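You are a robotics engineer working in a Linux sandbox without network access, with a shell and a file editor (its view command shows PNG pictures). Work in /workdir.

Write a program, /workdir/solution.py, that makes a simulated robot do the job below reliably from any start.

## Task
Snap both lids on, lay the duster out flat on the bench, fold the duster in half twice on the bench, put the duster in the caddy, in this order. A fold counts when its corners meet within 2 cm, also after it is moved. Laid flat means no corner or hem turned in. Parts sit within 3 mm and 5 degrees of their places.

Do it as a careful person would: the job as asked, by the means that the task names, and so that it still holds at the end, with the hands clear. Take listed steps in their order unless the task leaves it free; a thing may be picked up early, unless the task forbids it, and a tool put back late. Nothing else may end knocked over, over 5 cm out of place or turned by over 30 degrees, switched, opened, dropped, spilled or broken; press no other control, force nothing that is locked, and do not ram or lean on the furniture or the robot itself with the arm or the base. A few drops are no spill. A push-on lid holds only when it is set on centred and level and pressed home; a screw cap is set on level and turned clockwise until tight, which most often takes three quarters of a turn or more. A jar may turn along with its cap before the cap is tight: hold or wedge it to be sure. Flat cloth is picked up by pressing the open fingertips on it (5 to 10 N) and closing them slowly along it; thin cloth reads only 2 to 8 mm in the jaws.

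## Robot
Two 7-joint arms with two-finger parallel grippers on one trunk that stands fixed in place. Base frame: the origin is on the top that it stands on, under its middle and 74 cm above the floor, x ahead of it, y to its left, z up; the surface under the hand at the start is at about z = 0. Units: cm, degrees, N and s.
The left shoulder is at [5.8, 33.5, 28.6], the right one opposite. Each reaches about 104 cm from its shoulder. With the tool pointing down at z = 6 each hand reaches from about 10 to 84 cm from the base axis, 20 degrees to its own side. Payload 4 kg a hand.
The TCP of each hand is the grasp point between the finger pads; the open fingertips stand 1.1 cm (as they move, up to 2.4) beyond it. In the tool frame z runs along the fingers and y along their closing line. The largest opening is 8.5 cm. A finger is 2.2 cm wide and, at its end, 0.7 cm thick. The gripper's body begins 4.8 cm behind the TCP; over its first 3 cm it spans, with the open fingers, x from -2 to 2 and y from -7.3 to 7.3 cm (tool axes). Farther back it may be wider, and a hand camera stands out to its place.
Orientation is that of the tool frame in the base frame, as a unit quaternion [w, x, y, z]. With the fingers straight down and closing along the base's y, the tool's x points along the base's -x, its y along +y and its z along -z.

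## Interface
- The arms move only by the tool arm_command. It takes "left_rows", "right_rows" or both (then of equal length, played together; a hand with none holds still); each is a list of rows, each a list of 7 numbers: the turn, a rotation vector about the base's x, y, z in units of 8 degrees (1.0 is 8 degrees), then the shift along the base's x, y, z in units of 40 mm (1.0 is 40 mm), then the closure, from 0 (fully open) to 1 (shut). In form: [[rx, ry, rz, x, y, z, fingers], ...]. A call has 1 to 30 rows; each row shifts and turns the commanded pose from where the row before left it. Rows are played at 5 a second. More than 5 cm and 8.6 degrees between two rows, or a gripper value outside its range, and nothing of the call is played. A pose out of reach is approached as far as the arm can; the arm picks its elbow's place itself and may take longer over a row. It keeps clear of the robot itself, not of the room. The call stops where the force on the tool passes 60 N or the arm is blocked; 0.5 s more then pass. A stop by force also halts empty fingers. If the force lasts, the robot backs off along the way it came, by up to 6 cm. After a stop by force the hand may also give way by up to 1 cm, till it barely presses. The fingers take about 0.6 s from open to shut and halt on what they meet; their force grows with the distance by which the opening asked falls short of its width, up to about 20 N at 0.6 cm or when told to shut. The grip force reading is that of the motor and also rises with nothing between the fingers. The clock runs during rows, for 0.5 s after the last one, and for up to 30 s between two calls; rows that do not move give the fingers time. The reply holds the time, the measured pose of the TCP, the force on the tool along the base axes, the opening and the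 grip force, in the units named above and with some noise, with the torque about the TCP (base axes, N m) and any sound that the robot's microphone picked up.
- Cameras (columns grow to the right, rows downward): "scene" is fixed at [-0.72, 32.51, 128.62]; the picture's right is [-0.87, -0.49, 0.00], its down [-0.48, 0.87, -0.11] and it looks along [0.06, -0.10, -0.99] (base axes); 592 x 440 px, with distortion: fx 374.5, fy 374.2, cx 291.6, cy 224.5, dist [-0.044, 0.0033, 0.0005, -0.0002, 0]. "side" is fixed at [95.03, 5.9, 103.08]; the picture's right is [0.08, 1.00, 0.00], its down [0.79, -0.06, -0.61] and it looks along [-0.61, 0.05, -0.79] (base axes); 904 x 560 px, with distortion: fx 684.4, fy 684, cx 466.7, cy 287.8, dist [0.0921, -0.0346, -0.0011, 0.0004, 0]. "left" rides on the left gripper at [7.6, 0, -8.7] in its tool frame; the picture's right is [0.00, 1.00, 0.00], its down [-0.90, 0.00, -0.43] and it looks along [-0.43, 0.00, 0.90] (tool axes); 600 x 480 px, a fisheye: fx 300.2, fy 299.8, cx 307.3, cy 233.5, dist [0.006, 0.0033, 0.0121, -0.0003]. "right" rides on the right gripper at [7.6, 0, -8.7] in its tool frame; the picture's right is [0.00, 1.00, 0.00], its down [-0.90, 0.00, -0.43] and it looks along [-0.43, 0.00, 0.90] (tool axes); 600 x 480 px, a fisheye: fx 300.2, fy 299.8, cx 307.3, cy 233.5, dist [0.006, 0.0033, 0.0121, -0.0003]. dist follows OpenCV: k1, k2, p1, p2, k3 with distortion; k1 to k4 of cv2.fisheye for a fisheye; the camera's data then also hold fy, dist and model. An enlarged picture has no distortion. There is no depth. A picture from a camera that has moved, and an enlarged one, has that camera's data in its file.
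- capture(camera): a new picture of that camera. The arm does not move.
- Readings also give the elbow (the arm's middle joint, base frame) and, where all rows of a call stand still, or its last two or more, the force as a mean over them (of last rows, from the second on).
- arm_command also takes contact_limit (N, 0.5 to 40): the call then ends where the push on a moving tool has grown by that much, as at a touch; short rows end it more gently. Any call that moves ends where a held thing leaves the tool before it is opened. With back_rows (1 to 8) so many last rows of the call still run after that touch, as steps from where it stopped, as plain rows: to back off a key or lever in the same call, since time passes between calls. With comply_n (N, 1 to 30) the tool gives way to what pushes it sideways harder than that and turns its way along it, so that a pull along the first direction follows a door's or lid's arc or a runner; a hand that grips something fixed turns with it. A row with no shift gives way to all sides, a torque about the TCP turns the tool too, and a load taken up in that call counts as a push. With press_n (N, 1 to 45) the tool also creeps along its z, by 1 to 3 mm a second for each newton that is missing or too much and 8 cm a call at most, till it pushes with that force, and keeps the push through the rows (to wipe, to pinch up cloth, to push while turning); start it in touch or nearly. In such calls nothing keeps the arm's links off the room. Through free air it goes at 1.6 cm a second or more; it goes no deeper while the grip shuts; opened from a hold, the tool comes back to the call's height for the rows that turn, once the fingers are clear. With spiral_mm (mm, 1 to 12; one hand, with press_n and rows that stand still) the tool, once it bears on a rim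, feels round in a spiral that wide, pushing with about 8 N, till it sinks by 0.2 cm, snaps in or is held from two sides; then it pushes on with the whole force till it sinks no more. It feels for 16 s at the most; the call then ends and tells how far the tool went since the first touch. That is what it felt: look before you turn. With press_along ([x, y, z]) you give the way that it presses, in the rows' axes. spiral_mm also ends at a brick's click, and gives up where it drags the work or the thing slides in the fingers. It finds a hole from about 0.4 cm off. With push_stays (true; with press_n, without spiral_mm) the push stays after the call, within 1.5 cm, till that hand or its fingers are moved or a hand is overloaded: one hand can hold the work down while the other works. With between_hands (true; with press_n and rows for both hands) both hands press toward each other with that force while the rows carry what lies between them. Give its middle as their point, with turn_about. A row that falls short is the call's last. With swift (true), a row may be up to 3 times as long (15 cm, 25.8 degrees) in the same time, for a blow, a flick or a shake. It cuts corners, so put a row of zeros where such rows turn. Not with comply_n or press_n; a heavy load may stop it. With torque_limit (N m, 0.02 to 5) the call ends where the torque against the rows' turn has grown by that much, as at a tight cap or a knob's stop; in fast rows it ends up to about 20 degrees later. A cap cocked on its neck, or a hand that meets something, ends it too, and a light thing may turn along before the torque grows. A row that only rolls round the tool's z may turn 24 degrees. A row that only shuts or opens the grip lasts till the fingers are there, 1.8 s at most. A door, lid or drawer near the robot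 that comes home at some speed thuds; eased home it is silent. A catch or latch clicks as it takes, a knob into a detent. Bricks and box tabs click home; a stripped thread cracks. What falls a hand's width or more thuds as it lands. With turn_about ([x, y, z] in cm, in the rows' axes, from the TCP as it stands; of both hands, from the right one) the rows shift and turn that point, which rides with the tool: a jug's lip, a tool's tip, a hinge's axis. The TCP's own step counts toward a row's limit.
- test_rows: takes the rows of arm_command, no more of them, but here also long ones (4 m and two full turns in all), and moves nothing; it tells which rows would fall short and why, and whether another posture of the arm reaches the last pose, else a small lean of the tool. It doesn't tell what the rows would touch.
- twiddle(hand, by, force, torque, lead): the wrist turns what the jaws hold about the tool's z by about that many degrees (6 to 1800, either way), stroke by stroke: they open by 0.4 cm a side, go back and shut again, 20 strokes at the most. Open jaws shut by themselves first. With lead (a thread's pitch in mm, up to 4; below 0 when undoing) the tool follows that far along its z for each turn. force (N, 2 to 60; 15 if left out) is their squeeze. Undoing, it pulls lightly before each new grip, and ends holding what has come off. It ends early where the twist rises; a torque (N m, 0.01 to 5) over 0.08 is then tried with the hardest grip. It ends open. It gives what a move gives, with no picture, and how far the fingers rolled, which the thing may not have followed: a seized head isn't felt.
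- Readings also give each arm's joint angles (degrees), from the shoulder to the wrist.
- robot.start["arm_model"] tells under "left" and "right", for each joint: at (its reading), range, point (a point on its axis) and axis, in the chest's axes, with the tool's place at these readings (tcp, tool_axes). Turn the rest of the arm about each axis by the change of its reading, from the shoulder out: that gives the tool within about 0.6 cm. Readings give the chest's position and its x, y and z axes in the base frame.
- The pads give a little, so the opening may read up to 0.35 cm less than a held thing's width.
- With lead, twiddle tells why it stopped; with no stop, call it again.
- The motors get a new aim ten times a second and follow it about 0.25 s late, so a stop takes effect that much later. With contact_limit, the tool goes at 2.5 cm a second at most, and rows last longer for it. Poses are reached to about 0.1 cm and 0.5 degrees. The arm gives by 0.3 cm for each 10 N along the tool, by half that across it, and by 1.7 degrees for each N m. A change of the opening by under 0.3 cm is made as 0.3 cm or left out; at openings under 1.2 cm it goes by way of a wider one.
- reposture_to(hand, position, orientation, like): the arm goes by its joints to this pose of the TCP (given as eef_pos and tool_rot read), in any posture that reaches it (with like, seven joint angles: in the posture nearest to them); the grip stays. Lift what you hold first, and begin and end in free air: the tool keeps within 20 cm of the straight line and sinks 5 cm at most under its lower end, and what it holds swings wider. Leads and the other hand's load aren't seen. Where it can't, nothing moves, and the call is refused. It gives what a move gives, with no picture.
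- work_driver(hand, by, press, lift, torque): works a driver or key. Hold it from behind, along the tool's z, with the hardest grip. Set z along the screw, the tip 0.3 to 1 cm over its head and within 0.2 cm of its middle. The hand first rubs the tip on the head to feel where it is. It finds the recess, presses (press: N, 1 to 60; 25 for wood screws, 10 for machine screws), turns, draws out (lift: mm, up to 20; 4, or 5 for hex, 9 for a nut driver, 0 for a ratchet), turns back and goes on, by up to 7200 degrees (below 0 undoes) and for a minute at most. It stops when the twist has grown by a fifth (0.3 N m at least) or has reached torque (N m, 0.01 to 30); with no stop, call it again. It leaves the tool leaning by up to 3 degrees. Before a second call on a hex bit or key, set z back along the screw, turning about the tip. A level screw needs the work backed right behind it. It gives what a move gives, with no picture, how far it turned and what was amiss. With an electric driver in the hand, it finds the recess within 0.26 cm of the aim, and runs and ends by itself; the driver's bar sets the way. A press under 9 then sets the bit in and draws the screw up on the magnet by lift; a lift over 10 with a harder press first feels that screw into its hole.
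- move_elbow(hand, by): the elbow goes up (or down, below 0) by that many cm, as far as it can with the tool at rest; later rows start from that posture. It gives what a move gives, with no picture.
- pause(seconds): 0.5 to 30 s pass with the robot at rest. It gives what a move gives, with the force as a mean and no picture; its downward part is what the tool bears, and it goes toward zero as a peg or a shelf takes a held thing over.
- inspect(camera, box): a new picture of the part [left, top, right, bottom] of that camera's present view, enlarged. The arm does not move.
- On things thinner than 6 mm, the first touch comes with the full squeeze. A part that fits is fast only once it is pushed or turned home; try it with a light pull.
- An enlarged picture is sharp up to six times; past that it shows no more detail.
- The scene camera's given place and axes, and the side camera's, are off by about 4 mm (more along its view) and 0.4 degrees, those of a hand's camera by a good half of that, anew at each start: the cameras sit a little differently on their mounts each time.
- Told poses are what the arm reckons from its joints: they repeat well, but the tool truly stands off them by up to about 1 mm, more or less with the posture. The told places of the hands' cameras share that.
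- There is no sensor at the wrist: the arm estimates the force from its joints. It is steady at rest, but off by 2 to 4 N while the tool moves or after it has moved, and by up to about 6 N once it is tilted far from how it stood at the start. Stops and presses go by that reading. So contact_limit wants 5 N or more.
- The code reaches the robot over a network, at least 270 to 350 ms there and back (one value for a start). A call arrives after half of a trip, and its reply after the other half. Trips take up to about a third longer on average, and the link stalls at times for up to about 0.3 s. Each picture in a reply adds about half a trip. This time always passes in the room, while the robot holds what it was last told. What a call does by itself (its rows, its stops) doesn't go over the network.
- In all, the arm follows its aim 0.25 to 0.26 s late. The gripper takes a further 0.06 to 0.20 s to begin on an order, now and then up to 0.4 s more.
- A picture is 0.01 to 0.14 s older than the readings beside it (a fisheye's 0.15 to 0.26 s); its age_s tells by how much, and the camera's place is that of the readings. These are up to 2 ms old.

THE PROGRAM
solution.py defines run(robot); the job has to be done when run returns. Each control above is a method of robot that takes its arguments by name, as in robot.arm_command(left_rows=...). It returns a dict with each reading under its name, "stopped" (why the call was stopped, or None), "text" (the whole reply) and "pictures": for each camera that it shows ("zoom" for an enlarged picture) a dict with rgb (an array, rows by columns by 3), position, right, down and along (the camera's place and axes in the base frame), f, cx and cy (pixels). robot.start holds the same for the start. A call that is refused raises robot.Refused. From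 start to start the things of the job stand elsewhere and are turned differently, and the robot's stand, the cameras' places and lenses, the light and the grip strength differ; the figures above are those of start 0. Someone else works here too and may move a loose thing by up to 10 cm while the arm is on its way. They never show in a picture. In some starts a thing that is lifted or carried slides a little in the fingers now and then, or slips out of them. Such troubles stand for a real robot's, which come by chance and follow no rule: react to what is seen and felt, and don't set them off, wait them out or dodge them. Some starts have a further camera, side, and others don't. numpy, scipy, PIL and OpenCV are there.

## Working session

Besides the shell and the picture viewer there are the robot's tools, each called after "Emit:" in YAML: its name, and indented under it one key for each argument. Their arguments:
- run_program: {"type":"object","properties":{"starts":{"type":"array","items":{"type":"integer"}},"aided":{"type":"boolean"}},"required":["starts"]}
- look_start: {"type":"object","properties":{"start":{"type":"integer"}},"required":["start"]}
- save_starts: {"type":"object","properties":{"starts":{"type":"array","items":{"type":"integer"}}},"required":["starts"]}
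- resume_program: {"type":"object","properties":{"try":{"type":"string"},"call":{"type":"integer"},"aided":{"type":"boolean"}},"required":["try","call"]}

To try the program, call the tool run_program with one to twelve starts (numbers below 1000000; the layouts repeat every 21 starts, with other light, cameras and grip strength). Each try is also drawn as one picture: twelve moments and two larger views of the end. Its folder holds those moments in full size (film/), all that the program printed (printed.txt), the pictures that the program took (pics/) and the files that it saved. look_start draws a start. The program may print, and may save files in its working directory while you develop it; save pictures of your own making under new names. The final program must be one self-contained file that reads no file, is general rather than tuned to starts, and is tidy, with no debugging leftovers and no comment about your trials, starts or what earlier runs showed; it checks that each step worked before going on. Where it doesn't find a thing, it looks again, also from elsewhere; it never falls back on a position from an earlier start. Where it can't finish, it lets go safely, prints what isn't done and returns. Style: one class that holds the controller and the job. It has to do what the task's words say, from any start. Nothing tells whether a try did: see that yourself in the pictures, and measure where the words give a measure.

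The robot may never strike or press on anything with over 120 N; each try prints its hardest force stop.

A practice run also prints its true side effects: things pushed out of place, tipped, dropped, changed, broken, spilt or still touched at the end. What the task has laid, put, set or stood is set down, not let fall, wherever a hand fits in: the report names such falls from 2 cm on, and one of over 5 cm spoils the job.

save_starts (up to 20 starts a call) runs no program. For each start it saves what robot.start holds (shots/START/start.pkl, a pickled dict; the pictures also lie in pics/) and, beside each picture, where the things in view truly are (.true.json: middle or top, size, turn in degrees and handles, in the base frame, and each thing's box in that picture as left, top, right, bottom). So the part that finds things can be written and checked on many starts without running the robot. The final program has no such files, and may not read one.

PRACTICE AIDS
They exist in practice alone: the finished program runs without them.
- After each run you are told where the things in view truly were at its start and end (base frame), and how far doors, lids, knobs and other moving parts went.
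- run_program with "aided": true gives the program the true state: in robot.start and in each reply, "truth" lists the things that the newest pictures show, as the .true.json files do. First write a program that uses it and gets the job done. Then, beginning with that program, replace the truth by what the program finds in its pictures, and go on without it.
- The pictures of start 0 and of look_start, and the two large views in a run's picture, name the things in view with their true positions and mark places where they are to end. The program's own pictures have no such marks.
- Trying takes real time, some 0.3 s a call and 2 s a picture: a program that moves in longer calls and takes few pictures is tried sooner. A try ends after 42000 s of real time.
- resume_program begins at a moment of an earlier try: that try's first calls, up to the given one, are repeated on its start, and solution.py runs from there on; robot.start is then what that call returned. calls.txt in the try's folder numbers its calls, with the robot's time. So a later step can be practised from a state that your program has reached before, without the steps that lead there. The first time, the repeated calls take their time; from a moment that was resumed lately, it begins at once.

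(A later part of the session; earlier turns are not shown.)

```bash
cd /workdir && cat src/cloth.py src/top.py src/y9.py
```

```text
    # ------------------------------------------------------------------ handling cloth

    def park(self, hand, other=None):
        """An aim that keeps a hand out of the way; the right one goes far out when the other works on its side."""
        offset = [34.0, 12.0] if hand == 'left' else [32.0, 12.0] if other is None or other[1] > 4 else [56.0, 0.0]
        xy = self.shoulder[hand][:2] + offset
        return self.pose(hand, xy, 26.0, self.yaw_for(hand, xy, self.aim[hand][3]), None if self.holds(hand) else FULL_OPENING)

    def raised(self, height=15.0):
        """A leg that takes both hands straight up to at least this height."""
        return {hand: self.pose(hand, aim[:2], max(height, aim[2]), lean=aim[4:6]) for hand, aim in self.aim.items()}

    def above(self, aims, height=13.0):
        return {hand: self.pose(hand, aims[hand][:2], height, aims[hand][3], aims[hand][6], aims[hand][4:6])
                for hand in HANDS if hand in aims}

    def approach(self, aims):
        """Legs that bring hands down to these aims from above, with an idle hand out of the way."""
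        idle = {hand: self.park(hand, aims[HANDS[hand == 'left']]) for hand in HANDS if hand not in aims}
        return [self.raised(), {**idle, **self.above(aims, 20.0)}, self.above(aims, 9.0), {**aims, 'step': 3.0}]

    def see_cloth(self, near, height=0.2):
        """The duster's outline, seen from above."""
        for attempt in range(5):
            self.seen = self.look(near, 35 + 2 * attempt)
            if caddy_gone(self.seen, self.caddy):
                self.note('NOTE Caddy gone')  #DEV
                self.see_caddy()
            mask, whole = cloth_mask(self.seen, height)
            if mask is None:
                near = np.array([38.0, (40.0, -18.0, 10.0, 25.0, 10.0)[attempt]])
                continue
            outline = outline_of(mask)
            if whole or attempt == 4:
                return outline
            near = (outline.min(0) + outline.max(0)) / 2
        raise RuntimeError('the duster was not found')

    def free_y(self, width):
        """The middle, across the bench, of a free lane of this width beside the caddy."""
        return max(width / 4, caddy_corners(self.caddy)[:, 1].max() + width / 2 + 3.0)

    def ground(self, spot):
        """The height of what lies under a spot, or None where fingers have no room."""
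        along, across = np.abs(in_caddy(self.caddy, spot))
        if along > CADDY_SIZE[0] / 2 + 4.5 or across > CADDY_SIZE[1] / 2 + 4.5:
            return 0.0 if spot[0] < self.front_edge - 3.0 else None
        along, across = np.abs(in_caddy(self.caddy, spot) - TRAY_MIDDLE)
        return TRAY_FLOOR if along < TRAY_SIZE[0] / 2 - 4 and across < TRAY_SIZE[1] / 2 - 4 else None

    def press(self, hands, force):
        """Lower the fingertips the last bit, till each hand bears on what is under it with about this force."""
        rest = {hand: self.force(hand)[2] for hand in hands}
        for _ in range(6):
            legs = {}
            for hand in hands:
                miss = force - (self.force(hand)[2] - rest[hand])
                if abs(miss) > 2.0:
                    legs[hand] = self.shifted(hand, z=-(0.4 if miss > force - 1.5 else np.clip(miss / 24, -0.5, 0.35)))
            if not legs:
                break
            self.move(legs)

    def slide(self, spots, pivot, goal, turn, yaw, height=0.7):
        """Slide the duster with open fingertips pressed on it at spots: it turns about a pivot, which goes to a goal."""
        yaws = {hand: self.yaw_for(hand, spot, yaw, 180, -180 - turn / 2) for hand, spot in spots.items()}
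        legs = []
        for done in np.linspace(0, 1, 6 + int(abs(turn) / 10)):
            turned = turn * min(1.0, 1.3 * done)
            spin, middle = np.array([heading(turned), heading(turned + 90)]), pivot + (goal - pivot) * done ** 2
            places = {hand: (middle + (spot - pivot) @ spin, yaws[hand] + turned) for hand, spot in spots.items()}
            legs.append(self.tip_poses(places, height, FULL_OPENING, stiffness=30.0))
        if None in legs or not self.move(*self.approach(legs[0])):
            self.note('NOTE no slide', [leg is None for leg in legs])  #DEV
            return False
        self.press(list(spots), 5.0)
        sunk = {hand: self.aim[hand] - legs[0][hand] for hand in spots}
        slid = [{hand: leg[hand] + sunk[hand] for hand in spots} for leg in legs[1:]]
        return self.move(*slid, {'rows': 1}, {hand: slid[-1][hand] + [0, 0, 2.5, 0, 0, 0, 0] for hand in spots}, step=1.0)

    def sweeps(self, hands, openings, front):
        """Legs that set the fingers to these openings along the bench; only the one toward front moves."""
        legs = []
        for opening in openings:
            legs.append({})
            for hand in hands:
                was = self.aim[hand][6]
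                rise = (tip_depth(opening) - tip_depth(was)) * up_of(self.aim[hand][4:6])
                legs[-1][hand] = self.shifted(hand, *(rise + [*(front * (opening - was) / 2), 0.0]), opening)
        return legs

    def pinch(self, plan):
        """Press the open fingertips on the cloth, gather it slowly, shut and lift a little."""
        hands = list(plan['yaws'])
        if not self.move(*self.approach(plan['low'])):
            return False
        self.press(hands, 7.5)
        self.move(*self.sweeps(hands, [*np.linspace(PINCH, GATHERED, 6)[1:], 0.9, 0.5, 0.0], plan['front']), {'rows': 2})
        self.move({**{hand: self.shifted(hand, z=2.0) for hand in hands}, 'step': 1.0})
        self.du('pinched'); self.note('PINCH', {h: (int(np.linalg.norm(self.aim[h][4:6])), self.opening(h), self.reading[h + '_grip_force']) for h in hands})  #DEV
        return True

    def release(self, hands, front):
        """Open fingers that rest on the cloth, which smooths their pinch out, and rise."""
        legs = self.sweeps(hands, np.arange(GATHERED, PINCH + 0.8, 0.6), front)
        self.move(*legs, {**{hand: legs[-1][hand] + [0, 0, 3, 0, 0, 0, 0] for hand in hands}, 'step': 1.5})

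    def track(self, plan, stages, span):
        """Legs that take a plan's hands, a span apart, through stages; or None if one is out of reach.

        A stage gives the point between the fingertips, the share of the turn done, the height,
        the pitch and the length of a row.
        """
        legs = []
        for middle, done, height, pitch, step in stages:
            line = heading(plan['line'] + plan['turn'] * done)
            places = {hand: (middle + SIGN[hand] * span / 2 * line, yaw + plan['swing'] * done) for hand, yaw in plan['yaws'].items()}
            aims = self.tip_poses(places, height, 0.0, None, pitch, 0.2 if height > 3 else 1.5)
            if aims is None:
                return None
            legs.append({**aims, 'step': step})
        return legs

    def laying(self, plan, span, end, way, hang, brush, floor, pitch=0.0, pace=2.5):
        """Legs that draw hanging cloth down along a way, to end with the fingertips about end.

        Its lower edge first brushes over the ground, which turns that edge to the back. After that
        the hands still go farther ahead than down, so the cloth stays taut and takes no pleat.
        """
        stages = ((1.0 + hang + brush, 1.2 + hang, 0.0, 3.0), (1.0 + hang, hang - 1.8, 0.3, pace),
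                  (2.3 + hang / 2, hang / 2 - 0.3, 0.8, pace), (3.5, 1.2, 1.0, pace), (0.0, 0.0, 1.0, pace / 2))
        return self.track(plan, [(end - back * way, 1.0, floor + height, pitch * share * way, step)
                                 for back, height, share, step in stages], span)

    def routed(self, plan, start, lay, clearance=0.0):
        """A plan with the legs that lift cloth from start and lay it down (lay: the arguments of laying); or None."""
        legs = self.laying(plan, plan['span'], **lay)
        over = lay['end'] - (1.0 + lay['hang'] + lay['brush']) * lay['way']
        top = lay['floor'] + 2.2 + lay['hang'] + clearance
        stages = ((0.0, 0.45), (0.0, 0.85), (0.2, 1.0), (0.45, 1.0), (0.72, 1.0), (1.0, 1.0))
        lift = legs and self.track(plan, [(start + (over - start) * done, done, top * risen, np.zeros(2), 3.0)
                                          for done, risen in stages], plan['span'])
        if not lift:
            return None
        cost = plan['cost'] + 0.5 * max(leg['cost'] for leg in lift + legs) + legs[-1]['cost']
        return {**plan, 'lay': lay, 'lift': lift, 'legs': legs, 'cost': cost}

    def best_of(self, plans):
        """The cheapest of these plans that the robot finds in reach, or None."""
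        for plan in sorted(filter(None, plans), key=lambda plan: plan['cost'])[:4]:
            if self.can_move(*self.approach(plan['low']), *plan['lift'], *plan['legs']):
                self.note('PLAN cost', round(plan['cost']), 'line', round(plan['line']), 'turn', round(plan['turn']), 'swing', round(plan['swing']), 'span', round(plan['span'], 1), 'way', round(bearing(plan['lay']['way'])))  #DEV
                self.dump(self.seen, 'plan', [plan['low'][h][:2] for h in plan['yaws']], outline=self.outline)  #DEV
                return plan
        return None

    def carry(self, hands, legs):
        """Move with cloth in these hands. If one loses it or is stopped, lay it down and give False."""
        if None not in legs and self.move(*legs, holding=hands):
            return True
        self.note('SLIP', [hand for hand in hands if self.holds(hand)], [leg is None for leg in legs])  #DEV
        self.put_down()
        return False

    def put_down(self):
        """Lay what cloth is in the fingers down on the free part of the bench, and open them."""
        holding = [hand for hand in HANDS if self.holds(hand)]
        middle = np.array([38.0, self.free_y(SIDE)])
        if len(holding) == 2:
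            shift = middle - middle_of(aim[:2] for aim in self.aim.values())
            over = {hand: self.shifted(hand, *shift) for hand in HANDS}
            self.move(self.raised(22.0), self.above(over, 30.0), self.above(over, 4.0))
        elif holding:
            hand, other = holding[0], HANDS[holding[0] == 'left']
            start, end = middle - [0.0, 12.0 * SIGN[hand]], middle + [0.0, 14.0 * SIGN[hand]]
            self.move(self.raised(20.0), {other: self.park(other, start)}, {hand: self.pose(hand, self.aim[hand][:2], 38.0)},
                      {hand: self.pose(hand, start, 38.0)}, {hand: self.pose(hand, end, 3.6)})
        self.move({hand: self.shifted(hand, opening=FULL_OPENING) for hand in HANDS}, {'rows': 5})

    def pull_taut(self, plan):
        """Draw the hands apart till the cloth between them is taut; gives the span to hold it at."""
        line = heading(plan['line'] + plan['turn'])
        before = (self.position('left') - self.position('right'))[:2] @ line
        room = max(4.0, 38.0 - plan['span'])
        self.move({hand: self.shifted(hand, *(SIGN[hand] * room / 2 * line)) for hand in HANDS},
                  step=0.45, holding=HANDS, contact_limit=5)
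        span = plan['span'] + (self.position('left') - self.position('right'))[:2] @ line - before
        self.note('SPAN', round(plan['span'], 1), round(span, 1), self.force('left'), self.force('right'))  #DEV
        return span - 0.8

    # ------------------------------------------------------------------ the job

    def tidy_duster(self):
        """Spread the duster, fold it twice and put it in the caddy; where a step comes out badly, begin again."""
        near = np.array([36.0, 4.0])
        for rounds_left in range(self.var['rounds'] - 1, -1, -1):
            slack = self.var['slack'] if rounds_left else 3.0
            self.to_do = STEPS[1:]
            outline = self.spread(near)
            for layers in (1, 2):
                self.to_do = STEPS[1 + layers:]
                outline = self.fold(outline, layers)
                self.note('CHECK', layers, None if outline is None else round(fold_fault(outline, 2 * layers), 2))  #DEV
                if outline is None or fold_fault(outline, 2 * layers) > slack:
                    break
            else:
                self.to_do = STEPS[4:]
                outline = self.stow(outline)
                self.note('CHECK stow', None if outline is None else (round(fold_fault(outline, 4), 2), self.in_tray(outline), side_lengths(fit_quad(outline)).round(1)))  #DEV
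                if outline is not None and self.in_tray(outline) and fold_fault(outline, 4) < slack + 0.6:
                    return
            near = self.outline.mean(axis=0)
        raise RuntimeError('the duster does not keep its folds')

    def in_tray(self, outline):
        return (np.abs(in_caddy(self.caddy, outline) - TRAY_MIDDLE) < TRAY_SIZE / 2 + 0.5).all()

    def withdraw(self):
        """Set down what is still in the fingers, and take the hands clear."""
        if self.holds('right') and self.opening('right') > LID_RADIUS:
            self.set_lid_down()
        elif any(map(self.holds, HANDS)):
            self.put_down()
        self.move(self.raised(), {hand: self.park(hand) for hand in HANDS})

    def work(self):
        """Do the whole job, and tell what of it is not done."""
        self.setup()  #DEV
        self.to_do = STEPS
        try:
            self.survey()
            self.close_tins()
            self.tidy_duster()
            self.to_do = STEPS[:1]
            self.close_tins()
            print('The job is done.')
        except (RuntimeError, self.robot.Refused) as error:
            print(f'Stopped: {error}. Not done: {"; ".join(self.to_do)}.')
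        try:
            self.withdraw()
        except self.robot.Refused as error:
            print(f'The hands could not be taken clear: {error}')
        self.note('DONE', self.reading['clock'])  #DEV

    var = dict(tries=30, corner=1.0, hem=1.1, lead=2.0, pat=0.15, miss=0.0, tab2=1.0, rounds=3, slack=1.2, lids_only=False)
    def setup(self):
        import os
        n = int(os.path.basename(os.getcwd())[:3])
        self.var.update(VARS.get(n, {})); self.note('VAR', VARS.get(n))
        if self.var['lids_only']: self.tidy_duster = lambda: None

VARS = {68: dict(lids_only=True)}

def run(robot):
    Job(robot).work()
```

```bash
cd /workdir && cat src/edge.py
```

```text
    # ------------------------------------------------------------------ working at the bench's edge

    def bring_out(self, end, axis, length, width):
        """Slide the duster till one end of it, which faces along an axis, juts over the bench's edge."""
        middle = end - length / 2 * axis
        goal = np.array([self.front_edge + overhang_of(length) - length / 2, self.free_y(width)])
        if width > 0.7 * SIDE:
            row = end - (4.5 if goal[0] > middle[0] - 0.5 else length - 4.5) * axis
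            spots = {hand: row + SIGN[hand] * (width / 2 - 4.5) * left_of(axis) for hand in HANDS}
        elif length > 0.7 * SIDE:
            spots = {hand: middle + SIGN[hand] * (length / 2 - 3.3) * axis for hand in HANDS}
        else:
            spots = {'left': middle}
        spots = {hand: np.minimum(spot, [self.front_edge - 2.2, np.inf]) for hand, spot in spots.items()}
        return self.slide(spots, middle, goal, -bearing(axis), bearing(axis), 1.2 - length * width / SIDE ** 2 / 2)

    def scoop_legs(self, ys, layers, yaws=(-90.0, 90.0)):
        """Legs that bring one finger of each hand {hand: y} up under cloth that juts over the edge, and shut on it; or None."""
        sine, cosine = np.sin(np.radians(SCOOP_PITCH)), np.cos(np.radians(SCOOP_PITCH))
        yaws = {hand: self.yaw_for(hand, [self.front_edge, ys[hand]], yaw) for hand, yaw in zip(HANDS, yaws)}
        top = 0.7 + LAYER * layers
        stages = [(3.5, 3.5, FULL_OPENING), (3.5, -2.6, FULL_OPENING), (0.3, -2.6, FULL_OPENING), (0.45, -1.4, 6.5),
                  (0.15, -0.2, 4.5), (-0.25, top - 0.45, 3.0), (-0.6, top, 1.8), (-0.65, top, 0.9), (-0.7, top, 0.0)]
        legs = []
        for out, height, opening in stages:
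            x = self.front_edge + out - opening / 2 * cosine + 0.5 * sine
            aims = self.tip_poses({hand: (np.array([x, ys[hand]]), yaws[hand]) for hand in HANDS}, height - 0.75 * sine, opening,
                                  {hand: tilt_of(legs[-1][hand]) for hand in HANDS} if legs else None, (SCOOP_PITCH, 0.0))
            if aims is None:
                return None
            legs.append({**aims, 'step': 1.5, 'rows': 3})
        return legs

    def scoop(self, legs, thickest=FULL_OPENING):
        """Take cloth by its faces, along scoop_legs. True if each hand holds it, and no lump of it; else they have let go."""
        if legs is None:
            return False
        if self.filming:  #DEV
            for k, leg in enumerate(legs[:-1]):  #DEV
                self.move(leg)  #DEV
                if k in (2, 4, 6): self.du(f'stage{k}'); [self.peek(f'sc{k}{h[0]}', self.position(h) + [1.5, 0, -1], 5.0, h) for h in HANDS]  #DEV
            legs, full = legs[-1:], legs  #DEV
        shut = self.move(*legs, {'rows': 4})
        if self.filming: legs = full; [self.peek(f'sc9{h[0]}', self.position(h) + [0, 0, -1], 5.0, h) for h in HANDS]  #DEV
        self.du('shut'); self.note('PINCH scoop', 0, [self.opening(h) for h in HANDS], [round(tilt_of(self.aim[h])) for h in HANDS])  #DEV
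        if shut and all(0.1 < self.opening(hand) < thickest for hand in HANDS):
            return True
        self.move(*legs[::-1])
        return False

    def corner_seen(self, hand, guess, far, height):
        """Where the near or far corner on a hand's side lies, as that hand's camera shows it from close by."""
        view = self.picture(hand)
        mask, _ = cloth_mask(view, height)
        corner = guess if mask is None else corner_of(mask, guess, np.array([1 if far else -1, SIGN[hand]]))
        self.dump(view, 'corner', [corner], low=guess - 10, high=guess + 10, outline=None if mask is None else outline_of(mask))  #DEV
        return corner

    def take_end(self, fars, layers, thickest=FULL_OPENING):
        """Take the end that juts over the edge by its corners, which lie about at fars. Gives the ys of the grips, or None."""
        legs = self.scoop_legs({hand: fars[hand][1] - SIGN[hand] * INSET for hand in HANDS}, layers)
        if legs is None or not self.move(*self.approach(legs[0]), {'rows': 1}):
            self.note('NOTE no scoop', legs is None)  #DEV
            return None
        fars = {hand: self.corner_seen(hand, fars[hand], True, 0.0) for hand in HANDS}
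        self.note('NOTE far', [fars[h].round(1).tolist() for h in HANDS])  #DEV
        ys = {hand: fars[hand][1] - SIGN[hand] * INSET for hand in HANDS}
        return ys if self.scoop(self.scoop_legs(ys, layers), thickest) else None

    def held_at(self, spots, height, pitch, step):
        """A leg that brings the shut fingertips to spots at a height, with the wrists pitched toward +x; or None."""
        aims = self.tip_poses({hand: (spots[hand], self.aim[hand][3]) for hand in HANDS}, height, 0.0, None, (pitch, 0.0), 1.0)
        return aims and {**aims, 'step': step}

    def letting_go(self, places, way, top, wide):
        """Legs that let go of cloth held by its faces, so that its end lies down along a way at the height top; or None.

        The trailing finger irons that end forward and pats it flat, while the leading one draws out from under it.
        """
        stages = ((-0.3, 1.6, 0.5, 10.0), (0.6, 1.8, 0.4, 0.0), (1.7, 2.0, 0.35, -6.0), (1.7, wide, 0.35, -6.0),
                  (1.7, wide, -self.var['pat'], -6.0), (1.7, wide, 7.0, -6.0))
        legs = []
        for ironed, opening, clearance, pitch in stages:
            moved = {hand: (xy + (ironed + opening / 2) * way, yaw) for hand, (xy, yaw) in places.items()}
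            legs.append(self.tip_poses(moved, top + clearance, opening, None, pitch * way, 1.0))
        if None in legs:
            return None
        return [*({**leg, 'step': 0.6, 'rows': 3} for leg in legs[:-1]), {'rows': 8}, {**legs[-1], 'step': 1.0}]

    def let_go(self, spots, layers):
        """Lay cloth that is held by its faces down at spots, with its end toward the robot, and let go."""
        legs = self.letting_go({hand: (spots[hand], self.aim[hand][3]) for hand in HANDS}, heading(180), LAYER * layers, 4.5)
        if not self.carry(HANDS, [legs and self.held_at(spots, 0.3 + LAYER * layers, -20.0, 0.6), {'rows': 2}]):
            return False
        self.du('held'); self.film('held')  #DEV
        self.move(*legs[:-1]); self.note('NOTE pat', [round(self.force(h)[2]) for h in HANDS], [self.aim[h][4:6].round().tolist() for h in HANDS]); legs = legs[-1:]  #DEV
        done = self.move(*legs)
        self.du('off')  #DEV
        return done

    def draw_in(self, span, hang):
        """Hang the duster out beyond the bench's edge and draw it in over that edge, which lays it smooth.

        Gives the spots, just ahead of the hands, at which all of it will lie on the bench; or None.
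        """
        def spots(out):
            return {hand: np.array([self.front_edge + out, self.free_y(SIDE) + SIGN[hand] * span / 2]) for hand in HANDS}

        stages = ((1.5, hang + 2.0, 0.0, 2.5), (1.5, 0.45 * hang, 0.0, 2.5), (-1.0 - 0.45 * hang, 2.5, -10.0, 2.0), (1.0 - hang, 1.5, -15.0, 2.0))
        legs = [self.held_at(spots(out), *stage) for out, *stage in stages]
        return spots(-2.2 - hang) if self.carry(HANDS, [legs[0], {'rows': 12}, *legs[1:]]) else None

    # ------------------------------------------------------------------ spreading

    def pinch_plan(self, spots, ridge, front, final, lay):
        """A plan to pinch a ridge up at spots {hand: xy}, carry the cloth and lay it down; or None.

        In the air the line from the right hand to the left turns to the bearing final, and the ridge into that line.
        """
        points = list(spots.values())
        span = distance(points[0], points[-1])
        line = bearing(spots['left'] - spots['right']) if span else ridge
        turn, twist = wrap(final - line, 360 if span else 180), wrap(ridge - line, 180)
        yaws = {}
        for hand, spot in spots.items():
            goal = lay['end'] + SIGN[hand] * span / 2 * heading(final)
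            shift = (self.azimuth(hand, goal) - self.azimuth(hand, spot) - turn + twist) / 2
            yaws[hand] = self.yaw_for(hand, spot, line + twist + 90 * (1 + SIGN[hand]), 360 if 0 < span < 21 else 180, shift - 180)
        grounds = [self.ground(spot) for spot in points]
        arms = [np.linspace(self.shoulder[hand][:2], spot, 30) for hand, spot in spots.items()]
        gap = np.linalg.norm(arms[0][:, None] - arms[-1][None], axis=2).min()
        if None in grounds or gap < 0.3 * span:
            return None
        low = self.tip_poses({hand: (spots[hand], yaws[hand]) for hand in spots}, max(grounds) + 0.8, PINCH)
        if low is None:
            return None
        plan = {'low': low, 'yaws': yaws, 'line': line, 'turn': turn, 'swing': turn - twist, 'span': max(0.0, span - 0.3),
                'front': front, 'cost': low['cost'] + 0.5 * abs(twist) + 30 * (1 - gap / span if span else 0)}
        return self.routed(plan, middle_of(points) - front * PINCH / 2, lay)

    def drag_plan(self, outline, tip, caution):
        """A plan to hang the duster from one tip and draw it out along the bench, so that a corner trails."""
        end = np.array([38.0, min(self.free_y(SIDE) + 26, 50.0)])
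        lay = {'end': end, 'way': heading(90), 'hang': 36.0, 'brush': 5.0, 'floor': 0.3}
        plans = []
        for ridge in bearing(tip['inward']) + np.array([0, 45, 90, 135]):
            spots = {'left': pinch_spot(outline, tip['point'], ridge, PINCH, caution)}
            plans += [self.pinch_plan(spots, ridge, np.zeros(2), ridge + turn, lay) for turn in (0, 45)]
        return self.best_of(plans)

    def hang_plan(self, outline, ends, caution):
        """A plan to hang the duster from two points, between which its outline runs anticlockwise."""
        end = np.array([self.front_edge - 7.0, self.free_y(SIDE)])
        lay = {'end': end, 'way': heading(0), 'hang': SIDE - 4.5, 'brush': 5.0, 'floor': 0.25}
        line, plans = bearing(ends[1] - ends[0]), []
        for twist in (0, 45, -45, 90):
            spots = [pinch_spot(outline, point, line + twist, PINCH, caution) for point in ends]
            ridge = bearing(spots[1] - spots[0])
            front = heading(ridge - 90) * (twist == 0)
            if distance(*spots) > 12 + abs(twist) / 30:
                plans += [self.pinch_plan(dict(zip(HANDS, both)), ridge + twist, front, 90.0, lay) for both in (spots, spots[::-1])]
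        return self.best_of(plans)

    def lay_out(self, plan):
        """With the duster pinched by a plan: lift it, pull it taut and lay it down. Gives how it was laid, or None."""
        hands, lay, legs = list(plan['yaws']), plan['lay'], plan['legs']
        if not self.carry(hands, plan['lift']):
            return None
        if len(hands) == 2:
            span = self.pull_taut(plan)
            if SIDE - 6.0 < span < SIDE - 0.5 and all(map(self.holds, HANDS)):
                spots = self.draw_in(span, SIDE - 2.5)
                if spots is None or not self.carry(HANDS, [self.held_at(spots, 0.25, 0.0, 1.2)]):
                    return None
                self.release(HANDS, np.zeros(2))
                return {'way': heading(180), 'hands': 2}
            legs = self.laying(plan, span, **{**lay, 'end': lay['end'] + [0.0, max(0.0, span / 2 - SIDE / 2)]}) or legs
        if not self.carry(hands, [{'rows': 5}, *legs]):
            return None
        self.release(hands, lay['way'] * (len(hands) == 2))
        return {'way': lay['way'], 'hands': len(hands)}

    def lay_by_hem(self, ends):
        """Take the hem that faces the bench's edge by its faces, and lay the duster afresh. Gives how it was laid, or None."""
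        width, axis = distance(*ends), -left_of(unit(ends[1] - ends[0]))
        if not self.bring_out(middle_of(ends), axis, SIDE - 4.0, width):
            return None
        ys = self.take_end({hand: np.array([self.front_edge + OVERHANG, self.free_y(width) + SIGN[hand] * width / 2]) for hand in HANDS}, 1)
        if ys is None:
            return None
        lifted = self.held_at({hand: np.array([self.front_edge - 1.0, ys[hand]]) for hand in HANDS}, 6.0, 15.0, 2.0)
        spots = self.carry(HANDS, [lifted]) and self.draw_in(SIDE - 2 * INSET - 0.3, SIDE - TAB)
        return {'way': heading(180), 'hands': 2} if spots and self.let_go(spots, 1) else None

    def draw_back(self, outline):
        """Slide a duster that hangs over the bench's edge farther onto the bench."""
        inner = outline + 4.5 * np.array([unit(outline.mean(axis=0) - point) for point in outline])
        spots = {hand: inner[np.argmax(inner @ [-1.0, 0.6 * SIGN[hand]])] for hand in HANDS}
        if distance(*spots.values()) < 19.0:
            spots = {'left': inner[np.argmin(inner[:, 0])]}
        middle = middle_of(spots.values())
        self.slide(spots, middle, middle - [np.clip(middle[0] - 24.0, 3.0, 10.0), 0.0], 0.0, 0.0)

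    def spread(self, near):
        """Work the duster flat: hang it from ever better points of a hem, till it is held by two corners."""
        laid, misses, barren, by_hem, drawn = None, 0, 0, 0, False
        for attempt in range(self.var['tries']):
            self.outline = outline = self.see_cloth(near)
            near, area = outline.mean(axis=0), area_of(outline)
            corner, hem = flat_faults(outline)
            self.du('look'); self.note('SHAPE', attempt, 'area', round(area), 'faults', round(corner, 2), round(hem, 2), 'misses', misses, 't', self.reading['clock'])  #DEV
            jutting = outline[:, 0].max() > self.front_edge - 1.0
            if corner < self.var['corner'] and hem < self.var['hem'] and not jutting:
                self.dump(self.seen, 'flat', outline=outline)  #DEV
                return outline
            drawn = jutting and not drawn
            if drawn:
                self.note('NOTE draw back'); self.dump(self.seen, 'back', outline=outline)  #DEV
                self.draw_back(outline)
                continue
            ends = front_hem(outline) if laid and laid['way'][0] < -0.5 and by_hem < 2 else None
            if ends is not None:
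                self.note('NOTE by hem'); self.dump(self.seen, 'hem', ends, outline=outline)  #DEV
                laid, by_hem, near = self.lay_by_hem(ends), by_hem + 1, np.array([39.0, self.free_y(SIDE)])
                continue
            barren = 0 if area > 0.7 * SIDE ** 2 else barren + 1
            caution, hang = 0.6 * (misses % 3), misses < 3 and (barren % 6 or not barren)
            plans = itertools.chain((self.hang_plan(outline, ends, caution) for ends in hold_points(outline, laid) if hang),
                                    (self.drag_plan(outline, tip, caution) for tip in drag_tips(outline, laid, misses)))
            plan = next(filter(None, plans), None)
            if plan is None:
                raise RuntimeError('the duster lies out of reach')
            hands = list(plan['yaws'])
            if not self.pinch(plan) or min(map(self.opening, hands)) < 0.15:
                self.move({**{hand: self.shifted(hand, z=-1.5) for hand in hands}, 'step': 1.0})
                self.release(hands, plan['front'])
                misses += 1
                continue
            laid, misses, by_hem = self.lay_out(plan), 0, 0
            near = np.array([38.0, self.free_y(SIDE) + 6 * (len(hands) == 1)])
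        raise RuntimeError('the duster is not spread out flat')

    # ------------------------------------------------------------------ folding and stowing

    def square_up(self, outline, layers, facing):
        """Bring the end of the duster that faces about this way out over the edge; gives its corners then, or None."""
        length, width = SIDE / (1 + (layers == 4)), SIDE / (1 + (layers > 1))
        for _ in range(3):
            quad = fit_quad(outline)
            middles = (quad + np.roll(quad, -1, 0)) / 2
            end, back = max(zip(middles, np.roll(middles, 2, 0)),
                            key=lambda pair: unit(pair[0] - pair[1]) @ facing - 0.3 * abs(distance(*pair) - length))
            axis = unit(end - back)
            if end[0] > self.front_edge - 1.3:
                end = back + max(length - 0.2, distance(end, back)) * axis
            if abs(end[0] - self.front_edge - overhang_of(length)) + abs(axis[1]) * width / 2 < 0.9 and end[1] > self.free_y(width) - 1.5:
                return quad
            if not self.bring_out(end, axis, length, width):
                return None
            self.outline = outline = self.see_cloth(np.array([self.front_edge - length / 2, self.free_y(width)]), LAYER * (layers + 1))
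            self.du('slid'); self.dump(self.seen, 'slid', outline=outline); self.note('SIDES slid', fit_quad(outline).round(1).tolist())  #DEV
            facing = heading(0)
        return None

    def fold_over(self, ys, nears, layers):
        """With the far end in the hands at ys: lay its corners on the near ones. True if that was done.

        Layers cling once they touch, so the crease has to be in its place while the upper one still hangs.
        """
        stages = ((1.3, 2.0, 20.0), (4.5, 6.5, 0.0), (8.5, 11.0, -30.0), (12.0, 11.5, -30.0), (16.0, 11.5, -15.0))
        rise = [self.held_at({hand: np.array([self.front_edge - inward, ys[hand]]) for hand in HANDS}, height, pitch, 1.2)
                for inward, height, pitch in stages]
        if not self.carry(HANDS, [*rise, {'rows': 2}]):
            return False
        self.du('top'); self.film('top')  #DEV
        ends, tabs = {}, []
        for hand in HANDS:
            near = self.corner_seen(hand, nears[hand], False, LAYER * layers)
            tabs.append(np.clip(SIDE - (self.front_edge - 0.3 - near[0]), 1.0, 4.0) + self.var['tab2'] * (layers - 1))
            ends[hand] = near + [tabs[-1], -SIGN[hand] * INSET]
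            self.note('NOTE near', near.round(1), 'tab', round(tabs[-1], 1))  #DEV
        heights = (SIDE / 2 - 0.5 - np.mean(tabs), 9.0, 6.0, 3.0)
        fall = [self.held_at({hand: ends[hand] + [max(height - self.var['lead'], 0.4 * height), 0.0] for hand in HANDS}, height, -25.0, 0.9)
                for height in heights]
        return self.carry(HANDS, fall) and self.let_go(ends, 2 * layers)

    def fold(self, outline, layers):
        """Fold the duster, which lies in so many layers, in half. Gives its outline then, or None if that failed."""
        for thickest in (0.65, 0.65, FULL_OPENING, FULL_OPENING):
            quad = self.square_up(outline, layers, heading(10))
            if quad is None:
                return None
            quad = quad[np.argsort(quad[:, 0])]
            nears, fars = (dict(zip(HANDS, pair[np.argsort(-pair[:, 1])])) for pair in (quad[:2], quad[2:]))
            ys = self.take_end(fars, layers, thickest)
            if ys and not self.fold_over(ys, nears, layers):
                return None
            self.outline = outline = self.see_cloth(np.array([35.0 if ys else 42.0, quad[:, 1].mean()]), LAYER * (2 * layers + 1))
            if ys:
                self.dump(self.seen, f'fold{layers}', outline=outline); self.gaps(f'fold{layers}', heading(180)); self.note('SIDES', side_lengths(fit_quad(outline)).round(1))  #DEV
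                return outline
        return None

    def tray_lays(self):
        """Ways to lay the folded duster in the tray that leave the fingers room to let go, each after its cost."""
        hang = SIDE / 2 - TAB
        for side, askew, along, across in itertools.product(range(4), (0, -8, 8, -16, 16), (0, -2.5, 2.5), (0, -1.2, 1.2)):
            room = TRAY_SIZE / 2 - (SIDE / 4 + 0.3) * np.abs(heading(askew)).sum()
            middle = np.array([along, across]) - 1.1 * heading(90 * side)
            if (np.abs(middle) < room).all() and (np.abs(middle + 3.2 * heading(90 * side)) < room).all():
                way = heading(self.caddy[2] + 90 * side + askew)
                end = from_caddy(self.caddy, TRAY_MIDDLE + middle) + (hang - SIDE / 4) * way
                yield (0.5 * abs(askew) + abs(along) + 3 * abs(across) + 6 * (side % 2),
                       {'end': end, 'way': way, 'hang': hang, 'brush': 1.0, 'floor': TRAY_FLOOR + 0.8, 'pitch': 20.0, 'pace': 1.2})

    def stow_plans(self, ys, yaws):
        """Plans to take the folded duster by its open side at ys, with hands turned by yaws, and lay it in the tray."""
        scoop = self.scoop_legs(ys, 4, yaws)
        span, start = ys['left'] - ys['right'], np.array([self.front_edge - 1.0, middle_of(ys.values())])
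        for (cost, lay), about in itertools.product(self.tray_lays() if scoop else (), (-90, 90)):
            turn = about + wrap(bearing(lay['way']) - about, 180)
            plan = {'low': scoop[0], 'scoop': scoop, 'yaws': {hand: scoop[-1][hand][3] for hand in HANDS},
                    'line': 90.0, 'turn': turn, 'swing': turn, 'span': span, 'cost': cost + 0.1 * abs(turn)}
            places = {hand: (lay['end'] + SIGN[hand] * span / 2 * heading(90 + turn), yaw + turn) for hand, yaw in plan['yaws'].items()}
            plan['off'] = abs(turn) < 100 and self.letting_go(places, lay['way'], TRAY_FLOOR + 4 * LAYER, 3.0)
            if plan['off']:
                yield self.routed(plan, start, lay, LIDS_TOP)

    def stow(self, outline):
        """Carry the folded duster into the caddy. Gives its outline then, or None if that failed."""
        facing = heading(180)
        for _ in range(3):
            quad, facing = self.square_up(outline, 4, facing), heading(0)
            if quad is None:
                return None
            low, high = np.sort(quad[np.argsort(quad[:, 0])[2:], 1])
            ys = {'left': high - INSET, 'right': low + INSET}
            plans = (self.best_of(self.stow_plans(ys, yaws)) for yaws in ((-90.0, 90.0), (90.0, 90.0), (-90.0, -90.0)))
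            plan = next(filter(None, plans), None)
            if plan is None:
                raise RuntimeError('the caddy is out of reach')
            if self.move(*self.approach(plan['low'])) and self.scoop(plan['scoop']):
                if not self.carry(HANDS, [*plan['lift'], {'rows': 5}]):
                    return None
                self.gaps('hang', plan['lay']['way']); self.film('hang')  #DEV
                if caddy_gone(self.picture('right'), self.caddy):
                    self.note('NOTE Caddy gone at hang')  #DEV
                    self.put_down()
                    return None
                if not self.carry(HANDS, [*plan['legs'], {'rows': 2}]):
                    return None
                self.gaps('laid', plan['lay']['way'])  #DEV
                self.move(*plan['off'])
                self.outline = outline = self.see_cloth(from_caddy(self.caddy, TRAY_MIDDLE), TRAY_FLOOR + 5 * LAYER)
                self.gaps('stow', plan['lay']['way']); self.dump(self.seen, 'stow', low=(14, -56), high=(60, 12), outline=outline)  #DEV
                return outline
            self.outline = outline = self.see_cloth(np.array([48.0, (low + high) / 2]), 5 * LAYER)
        return None
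```

```bash
cd /workdir && cat src/lids.py
```

```text
    # ------------------------------------------------------------------ looking round

    def look(self, near, height):
        """A picture that a hand takes from high above a place; the right one only once the wall beside it is known."""
        for hand in HANDS:
            self.straighten(hand)
        hand, other = HANDS[::-1] if near[1] < -8.0 and self.front_edge else HANDS
        spot = np.array([np.clip(near[0], 30, 44) + 0.5, np.clip(near[1], -33 if hand == 'right' else -18, 45)])
        above = self.pose(hand, spot, height, self.yaw_for(hand, spot, 180), None if self.holds(hand) else FULL_OPENING)
        self.move(self.raised(), {other: self.park(other, spot), hand: above}, {'rows': 2})
        self.resync(hand)
        self.resync(other)
        return self.picture(hand)

    def see_caddy(self):
        """Find the caddy anew; gives the picture that shows it."""
        near = np.array([42.0, -12.0]) if self.caddy is None else self.caddy[:2]
        for attempt in range(5):
            picture = self.look(near, 35 + 2 * attempt)
            middle, caddy = find_caddy(picture)
            self.note('CADDY', None if caddy is None else (caddy - self.true_caddy()).round(1), 'true', self.true_caddy().round(1))  #DEV
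            if caddy is not None:
                self.caddy = caddy
                return picture
            if self.caddy is not None and not caddy_gone(picture, self.caddy):
                return picture
            near = np.array([38.0, (30.0, -18.0, 10.0, 45.0, 10.0)[attempt]]) if middle is None else middle
        raise RuntimeError('the caddy was not found')

    def survey(self):
        """Find the caddy, the wall and the bench's front edge. The edge is first seen, then felt with shut fingers."""
        picture = self.see_caddy()
        for attempt in range(4):
            bounds = bench_bounds(picture)
            if bounds:
                self.wall = min(bounds[1] + 1.4, caddy_corners(self.caddy)[:, 1].min())
                spot = np.array([bounds[0] + 3.0, self.free_y(SIDE) + 4 * attempt])
                aim = self.pose('left', spot, tip_depth(0.0) - 1.5, self.yaw_for('left', spot, 180), 0.0)
                self.move(*self.approach({'left': aim}))
                self.move({'left': self.shifted('left', x=-4.0)}, step=0.2, contact_limit=6)
                edge, touched = self.position('left')[0] - 1.1, self.reading['stopped']
                self.note('EDGE seen', np.round(bounds, 2), 'felt', round(edge, 2), self.force('left'), 'wall', round(self.wall - self.true_wall(), 1))  #DEV
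                self.move({'left': self.shifted('left', x=1.5)}, {'left': self.shifted('left', x=1.5, z=12.0)})
                if touched and abs(edge - bounds[0]) < 2.3:
                    self.front_edge = edge
                    return
            picture = self.look([44.0, 10.0 * attempt], 38.0)
        raise RuntimeError('the edge of the bench was not found')

    # ------------------------------------------------------------------ the lids

    def lid_aim(self, foot, tilt, yaw, aside):
        """The right hand's aim, turned nearest to yaw, that holds a lid with its foot at a place; or None.

        The hand must also reach a little higher up, and there so far aside as to bare that place to its camera.
        """
        yaws = self.azimuth('right', foot) - 180 + np.arange(-150, 151, 10)
        aims = np.vstack([tip_aims(foot[:2], foot[2] + 0.35, turn, 2 * LID_RADIUS, [tilt], [0.0]) for turn in yaws])
        higher = aims + np.column_stack([*(aside * heading(yaws)), np.full(len(yaws), 3.0), np.zeros((len(yaws), 4))])
        aims = aims[self.in_reach('right', aims, 1.0) & self.in_reach('right', higher, 0.6)]
        return aims[np.argmin(np.abs(aims[:, 3] - yaw))] if len(aims) else None

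    def seat_of(self, tin):
        return np.array([*from_caddy(self.caddy, TINS[tin]), LID_SEAT])

    def take_lid(self, foot, tin, askew):
        """Grip the lid at foot in a way that also serves at its tin. True if it is in the fingers."""
        for tilt in sorted(range(-32, 33, 4), key=abs):
            aim = self.lid_aim(foot, tilt, self.azimuth('right', foot) - 180 + askew, 0.0)
            seat = None if aim is None else self.lid_aim(self.seat_of(tin), tilt, aim[3], LID_ASIDE)
            if seat is not None and self.can_move(*self.approach({'right': aim}), {'right': seat}):
                break
        else:
            raise RuntimeError('a lid is out of reach')
        aim[6] = 2 * LID_RADIUS + 1.8
        self.move(*self.approach({'right': aim + [0, 0, 3.5, 0, 0, 0, 0]}), {'rows': 2})
        picture = self.picture('right')
        seen = fit_round(picture, foot, True, 1.2)
        self.lid_note('over', picture, tilt=tilt, off=None if seen is None else seen - foot)  #DEV
        if seen is None or distance(seen, foot) > 2.0:
            return False
        aim[:2] += seen[:2] - foot[:2]
        if not self.move({'right': aim + [0, 0, 2.5, 0, 0, 0, 0]}, {'right': aim}, step=0.5, contact_limit=10):
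            return False
        self.move({'right': self.shifted('right', opening=2 * LID_RADIUS - 1.0), 'rows': 4}, {'rows': 3})
        if abs(self.opening('right') - 2 * LID_RADIUS) < 0.3:
            return True
        self.leave_lid()
        return False

    def leave_lid(self):
        self.move({'right': self.shifted('right', opening=2 * LID_RADIUS + 1.4), 'rows': 3}, {'rows': 3})
        self.move({'right': self.shifted('right', z=3.5), 'step': 1.5})
        self.resync('right')

    def line_up(self, tin):
        """Carry the lid in the fingers to just above a tin. Gives the aim at which it will be seated, or None."""
        tilt = tilt_of(self.aim['right'])
        for _ in range(3):
            seat = self.seat_of(tin)
            aim = self.lid_aim(seat, tilt, self.aim['right'][3], LID_ASIDE)
            if aim is None:
                return None
            aside = np.array([*(LID_ASIDE * heading(aim[3])), LIDS_TOP + 1.1 - LID_SEAT])
            beside = aim + [*aside, 0, 0, 0, 0]
            beside[6] = self.aim['right'][6]
            clear = self.shifted('right', z=max(0.0, beside[2] - self.aim['right'][2]))
            over = {**self.above({'right': beside}, clear[2]), 'left': self.park('left')}
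            if not self.move({'right': clear}, over, {'right': beside}, {'rows': 3}, step=2.0, holding=['right']):
                return None
            picture = self.picture('right')
            lid = fit_round(picture, seat + aside, True, 0.9)
            rim = fit_round(picture, [*rim_near(picture, seat[:2])[0], RIM_TOP], False)
            self.lid_note('beside', picture, lid=None if lid is None else lid - seat - aside, rim=None if rim is None else rim - seat - [0, 0, 0.6])  #DEV
            if lid is not None and rim is not None:
                self.resync('right')
                aim = self.shifted('right', *(rim - lid + [0, 0, LID_SEAT - RIM_TOP]))
                aim[:2] += self.var['miss'] * heading(40 + 120 * tin)  #DEV
                return aim
            self.see_caddy()
        return None

    def seat_lid(self, aim):
        """Lower the lid in the fingers to an aim; if it comes to bear on the rim, feel round for the seat. True if it sank in."""
        self.move({'right': aim + [0, 0, 1.8, 0, 0, 0, 0]}, {'right': aim + [0, 0, 1.1, 0, 0, 0, 0]}, {'rows': 2}, step=1.5)
        astray = aim[:2] - self.position('right')[:2]
        self.move({'right': self.shifted('right', *astray)}, {'right': self.shifted('right', *astray, -1.1)}, step=0.12, contact_limit=6)
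        self.lid_note('down', None, astray=astray, short=self.position('right')[2] - aim[2])  #DEV
        if self.position('right')[2] > aim[2] + 0.3:
            self.move({'right': self.aim['right'], 'rows': 5}, press_n=11, spiral_mm=5, press_along=[0, 0, -1])
            self.resync('right')
            self.lid_note('spiral', None, short=self.position('right') - aim[:3])  #DEV
        return self.snapped or self.position('right')[2] < aim[2] + 0.32

    def press_home(self, force):
        """With the open fingers just above a lid that they have set on, shut them and press on its middle."""
        aim = self.aim['right']
        tilt = tilt_of(aim)
        middle = aim[:2] - up_of(aim[4:6])[:2] * (tip_depth(2 * LID_RADIUS) - 0.5) - np.clip(tilt / 4, -0.9, 0.9) * heading(aim[3])
        above = tip_aims(middle, LIDS_TOP + 1.4, aim[3], 0.0, [tilt], [0.0])[0]
        self.move({'right': above, 'rows': 4}, {'rows': 2})
        self.move({'right': self.shifted('right', z=-1.8)}, step=0.15, contact_limit=6)
        proud = self.position('right')[2] - above[2] + 1.4
        self.lid_note('touch', None, proud=proud)  #DEV
        for push in (25, 45) if proud < 0.5 or force else ():
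            if not self.snapped:
                self.move({'right': self.aim['right'], 'rows': 8}, press_n=push, press_along=[0, 0, -1])
                self.resync('right')
                self.lid_note('pressed', None, push=push, snap=self.snapped)  #DEV
        self.move({'right': self.shifted('right', z=4.0), 'step': 1.5})
        self.resync('right')

    def fit_lid(self, foot, tin, attempt):
        """Put the lid at foot on a tin and press it home. True if it snapped."""
        self.snapped = False
        if not self.take_lid(foot, tin, 50 * ((attempt + 1) % 3 - 1)):
            return False
        if not self.move({'right': self.shifted('right', z=1.0)}, step=0.2, contact_limit=9) and self.holds('right'):
            self.move({'right': self.shifted('right', z=-0.2)})
            self.leave_lid()
            return foot[2] == LID_SEAT
        for _ in range(3):
            aim = self.line_up(tin) if self.holds('right') else None
            if aim is None:
                self.set_lid_down()
                return False
            if self.seat_lid(aim):
                break
        self.leave_lid()
        self.press_home(attempt > 1)
        return self.snapped

    def set_lid_down(self):
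        """Set a lid that is still in the fingers down on the bench, beside the caddy."""
        if self.holds('right'):
            foot = np.array([self.front_edge - 11.0, self.free_y(0.0) + 4.0, 0.0])
            aim = self.lid_aim(foot, tilt_of(self.aim['right']), self.aim['right'][3], 0.0)
            aim = self.pose('right', foot, 2.6) if aim is None else np.array([*aim[:6], self.aim['right'][6]])
            self.move(*self.approach({'right': aim + [0, 0, 6.0, 0, 0, 0, 0]}))
            self.move({'right': aim - [0, 0, 0.4, 0, 0, 0, 0]}, step=0.3, contact_limit=6)
        self.leave_lid()

    def see_lids(self):
        """The feet of the lids; while fewer than two show, a hand looks from other places too."""
        pictures = itertools.chain([self.see_caddy()], (self.look([x, self.caddy[1] + aside], 40.0) for x, aside in ((44, -5), (28, 12), (40, 30))))
        lids = []
        for picture in pictures:
            lids += [lid for lid in find_lids(picture, self.caddy)
                     if lid[0] > 12.0 and lid[1] > self.wall and all(distance(lid[:2], other[:2]) > 3.0 for other in lids)]
            self.lid_note('found', picture, lids=np.array(lids))  #DEV
            if len(lids) > 1:
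                break
        return lids

    def close_tins(self):
        """Snap a lid on each tin that does not have one fast on it."""
        fast, attempts = self.lid_fast, [0, 0]
        while True:
            lids = self.see_lids()
            covers = [[distance(lid[:2], self.seat_of(tin)[:2]) < 1.5 for lid in lids] for tin in (0, 1)]
            open_tins = [tin for tin in (0, 1) if not (fast[tin] and any(covers[tin]))]
            if not open_tins:
                return
            tin = min(open_tins, key=attempts.__getitem__)
            if attempts[tin] == 6:
                raise RuntimeError('a lid is not on its tin')
            free = [lid for lid, taken in zip(lids, covers[1 - tin]) if not taken]
            if free:
                fast[tin] = self.fit_lid(min(free, key=lambda lid: distance(lid, self.seat_of(tin))), tin, attempts[tin])
            attempts[tin] += 1
```

```bash
cd /workdir && cat sm.sh fake.py o5t.py ld.py; ls runs | tail -20; nproc; free -g
```

```text
#!/bin/bash
# one line of spreading and one of folding for each start of a run
for d in $(ls -d runs/$1_start* | sort -V); do echo -n "${d##*start}:"; awk '
$1=="SHAPE"{printf " a%s", $4; if($4>880) printf "[%.1f,%.1f]", $6, $7}
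$1=="SPAN"{printf "(%.0f)", $3} $1=="SLIP"{printf "!"} $1=="TEST"{printf "T"}
/^NOTE by hem/{printf "H"} /^NOTE draw back/{printf "B"} /^NOTE no/{printf "<no %s>", $3}
/^SIDES slid/{printf " s"} /^PINCH scoop/{gsub(/[][,]/,""); printf "{%s %s}", $4, (NF>5?$5:"")}
/^CHECK/{$1=""; printf " <<%s>>", $0} /^CADDY/{if(seen)printf " C"} $1=="SHAPE"{seen=1} /^NOTE near/{printf " t%s", $NF}
/^GAPS/{printf " %s=%s", $2, $NF} /^VAR caddy/{printf " lane%s %s", $(NF-2), ($NF=="True"?"one":"")}
/^NOTE [A-Z]/{$1=""; printf " <%s>", $0}' $d/log.txt; echo; done
"""Kinematic stand-in used to catch slips of the pen before a real run."""
import pickle, sys, os, glob, numpy as np, importlib.util
from scipy.spatial.transform import Rotation as R
class Fake:
    class Refused(Exception): pass
    def __init__(s, start, pkls):
        s.start = pickle.load(open(f'/workdir/shots/{start}/start.pkl','rb')); s.r = dict(s.start); s.pk = pkls; s.k = 0
        s.r['clock']=0
        import json; t=json.load(open(f'/workdir/shots/{start}/pics/000_scene.true.json')); s.start['truth']=t if isinstance(t,list) else t['things']
    def arm_command(s, left_rows=None, right_rows=None, **o):
        r = s.r = dict(s.r); r['stopped']=None; r['text']=''
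        for h, rows in (('left',left_rows),('right',right_rows)):
            if not rows: continue
            assert 0<len(rows)<=30
            w,x,y,z=r[h+'_tool_rot']; q=R.from_quat([x,y,z,w]); p=np.array(r[h+'_eef_pos'],float)
            for row in rows:
                assert np.linalg.norm(row[:3])*8<=8.6 and np.linalg.norm(row[3:6])*4<=5.0 and 0<=row[6]<=1,row
                q=R.from_rotvec(np.array(row[:3])*8,degrees=True)*q; p=p+4*np.array(row[3:6])
            x,y,z,w=q.as_quat(); r[h+'_tool_rot']=[w,x,y,z]; r[h+'_eef_pos']=p.tolist()
            wd=r[h+'_gripper_width']=round(max(0.5,(1-rows[-1][6])*8.53),2); r[h+'_grip_force']=20
            r[h+'_contact_force']=[0,0,max(0,32*(np.sqrt(5.715**2-(wd/2-.6)**2)-3.305+0.12-p[2]))]
        r['clock']=round(r['clock']+0.85+0.2*len(left_rows or right_rows),1)
        return r
    def test_rows(s, **k): return {'text':'every row is in reach'}
    def reposture_to(s, **k): return s.r
    def capture(s, camera):
        if camera=='side': return {'pictures':{'side':s.start['pictures']['side']}}
        d=pickle.load(open(s.pk[min(s.k,len(s.pk)-1)],'rb')); s.k+=1
        return {'pictures':{camera:d['pic']},'truth':d['truth']}
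    def inspect(s, camera, box): return {'pictures':{'zoom':s.start['pictures']['scene']}}
if __name__=='__main__':
    pk=[os.path.abspath(p) for p in sys.argv[2:]]
    d='/tmp/fk/'+os.environ.get('N','000')+'_start'+sys.argv[1]; os.makedirs(d,exist_ok=True); os.chdir(d); [os.remove(f) for f in glob.glob('*')]
    sp=importlib.util.spec_from_file_location('sol','/workdir/solution.py'); m=importlib.util.module_from_spec(sp); sp.loader.exec_module(m)
    m.run(Fake(int(sys.argv[1]),pk))
import pickle,glob,json,cv2,time,numpy as np,solution as S
def truth(n):
    t=json.load(open(f'shots/{n}/pics/000_scene.true.json')); t=t if isinstance(t,list) else t['things']
    for c in ('right','left','side'):
        try:
            u=json.load(open(f'shots/{n}/pics/000_{c}.true.json')); t=t+(u if isinstance(u,list) else u['things'])
        except FileNotFoundError: pass
    c=[x for x in t if x['name']=='caddy' and 'top' in x][0]; b=[x for x in t if x['name']=='bench']
    return np.array([*(c['top'][:2]+3.6*S.heading(c['yaw']+270)),S.wrap(c['yaw']+180)]), b[0]['top'][1]-81 if b else np.nan
import json, numpy as np, cv2, glob
from base import *
def load(f):
    f=f.replace('.png','')
    c=json.load(open(f+'.json'))
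    c={k:(np.array(v) if isinstance(v,list) else v) for k,v in c.items()}
    c['rgb']=cv2.imread(f+'.png')[:,:,::-1].copy()
    return c
def ortho(cam, x0,x1,y0,y1,z,res):
    X,Y=np.meshgrid(np.arange(x0,x1,res),np.arange(y0,y1,res),indexing='ij')
    u=project(cam,np.stack([X,Y,np.full_like(X,z)],-1)).astype(np.float32)
    return cv2.remap(cam['rgb'],u[...,0],u[...,1],cv2.INTER_LINEAR)
068_start17
068_start19
068_start20
068_start4
068_start5
068_start6
068_start7
068_start8
069_start21
069_start22
069_start25
069_start26
069_start27
069_start29
069_start32
069_start34
069_start35
069_start36
069_start38
069_start41
2
               total        used        free      shared  buff/cache   available
Mem:               3           0           3           0           0           3
Swap:              0           0           0
```

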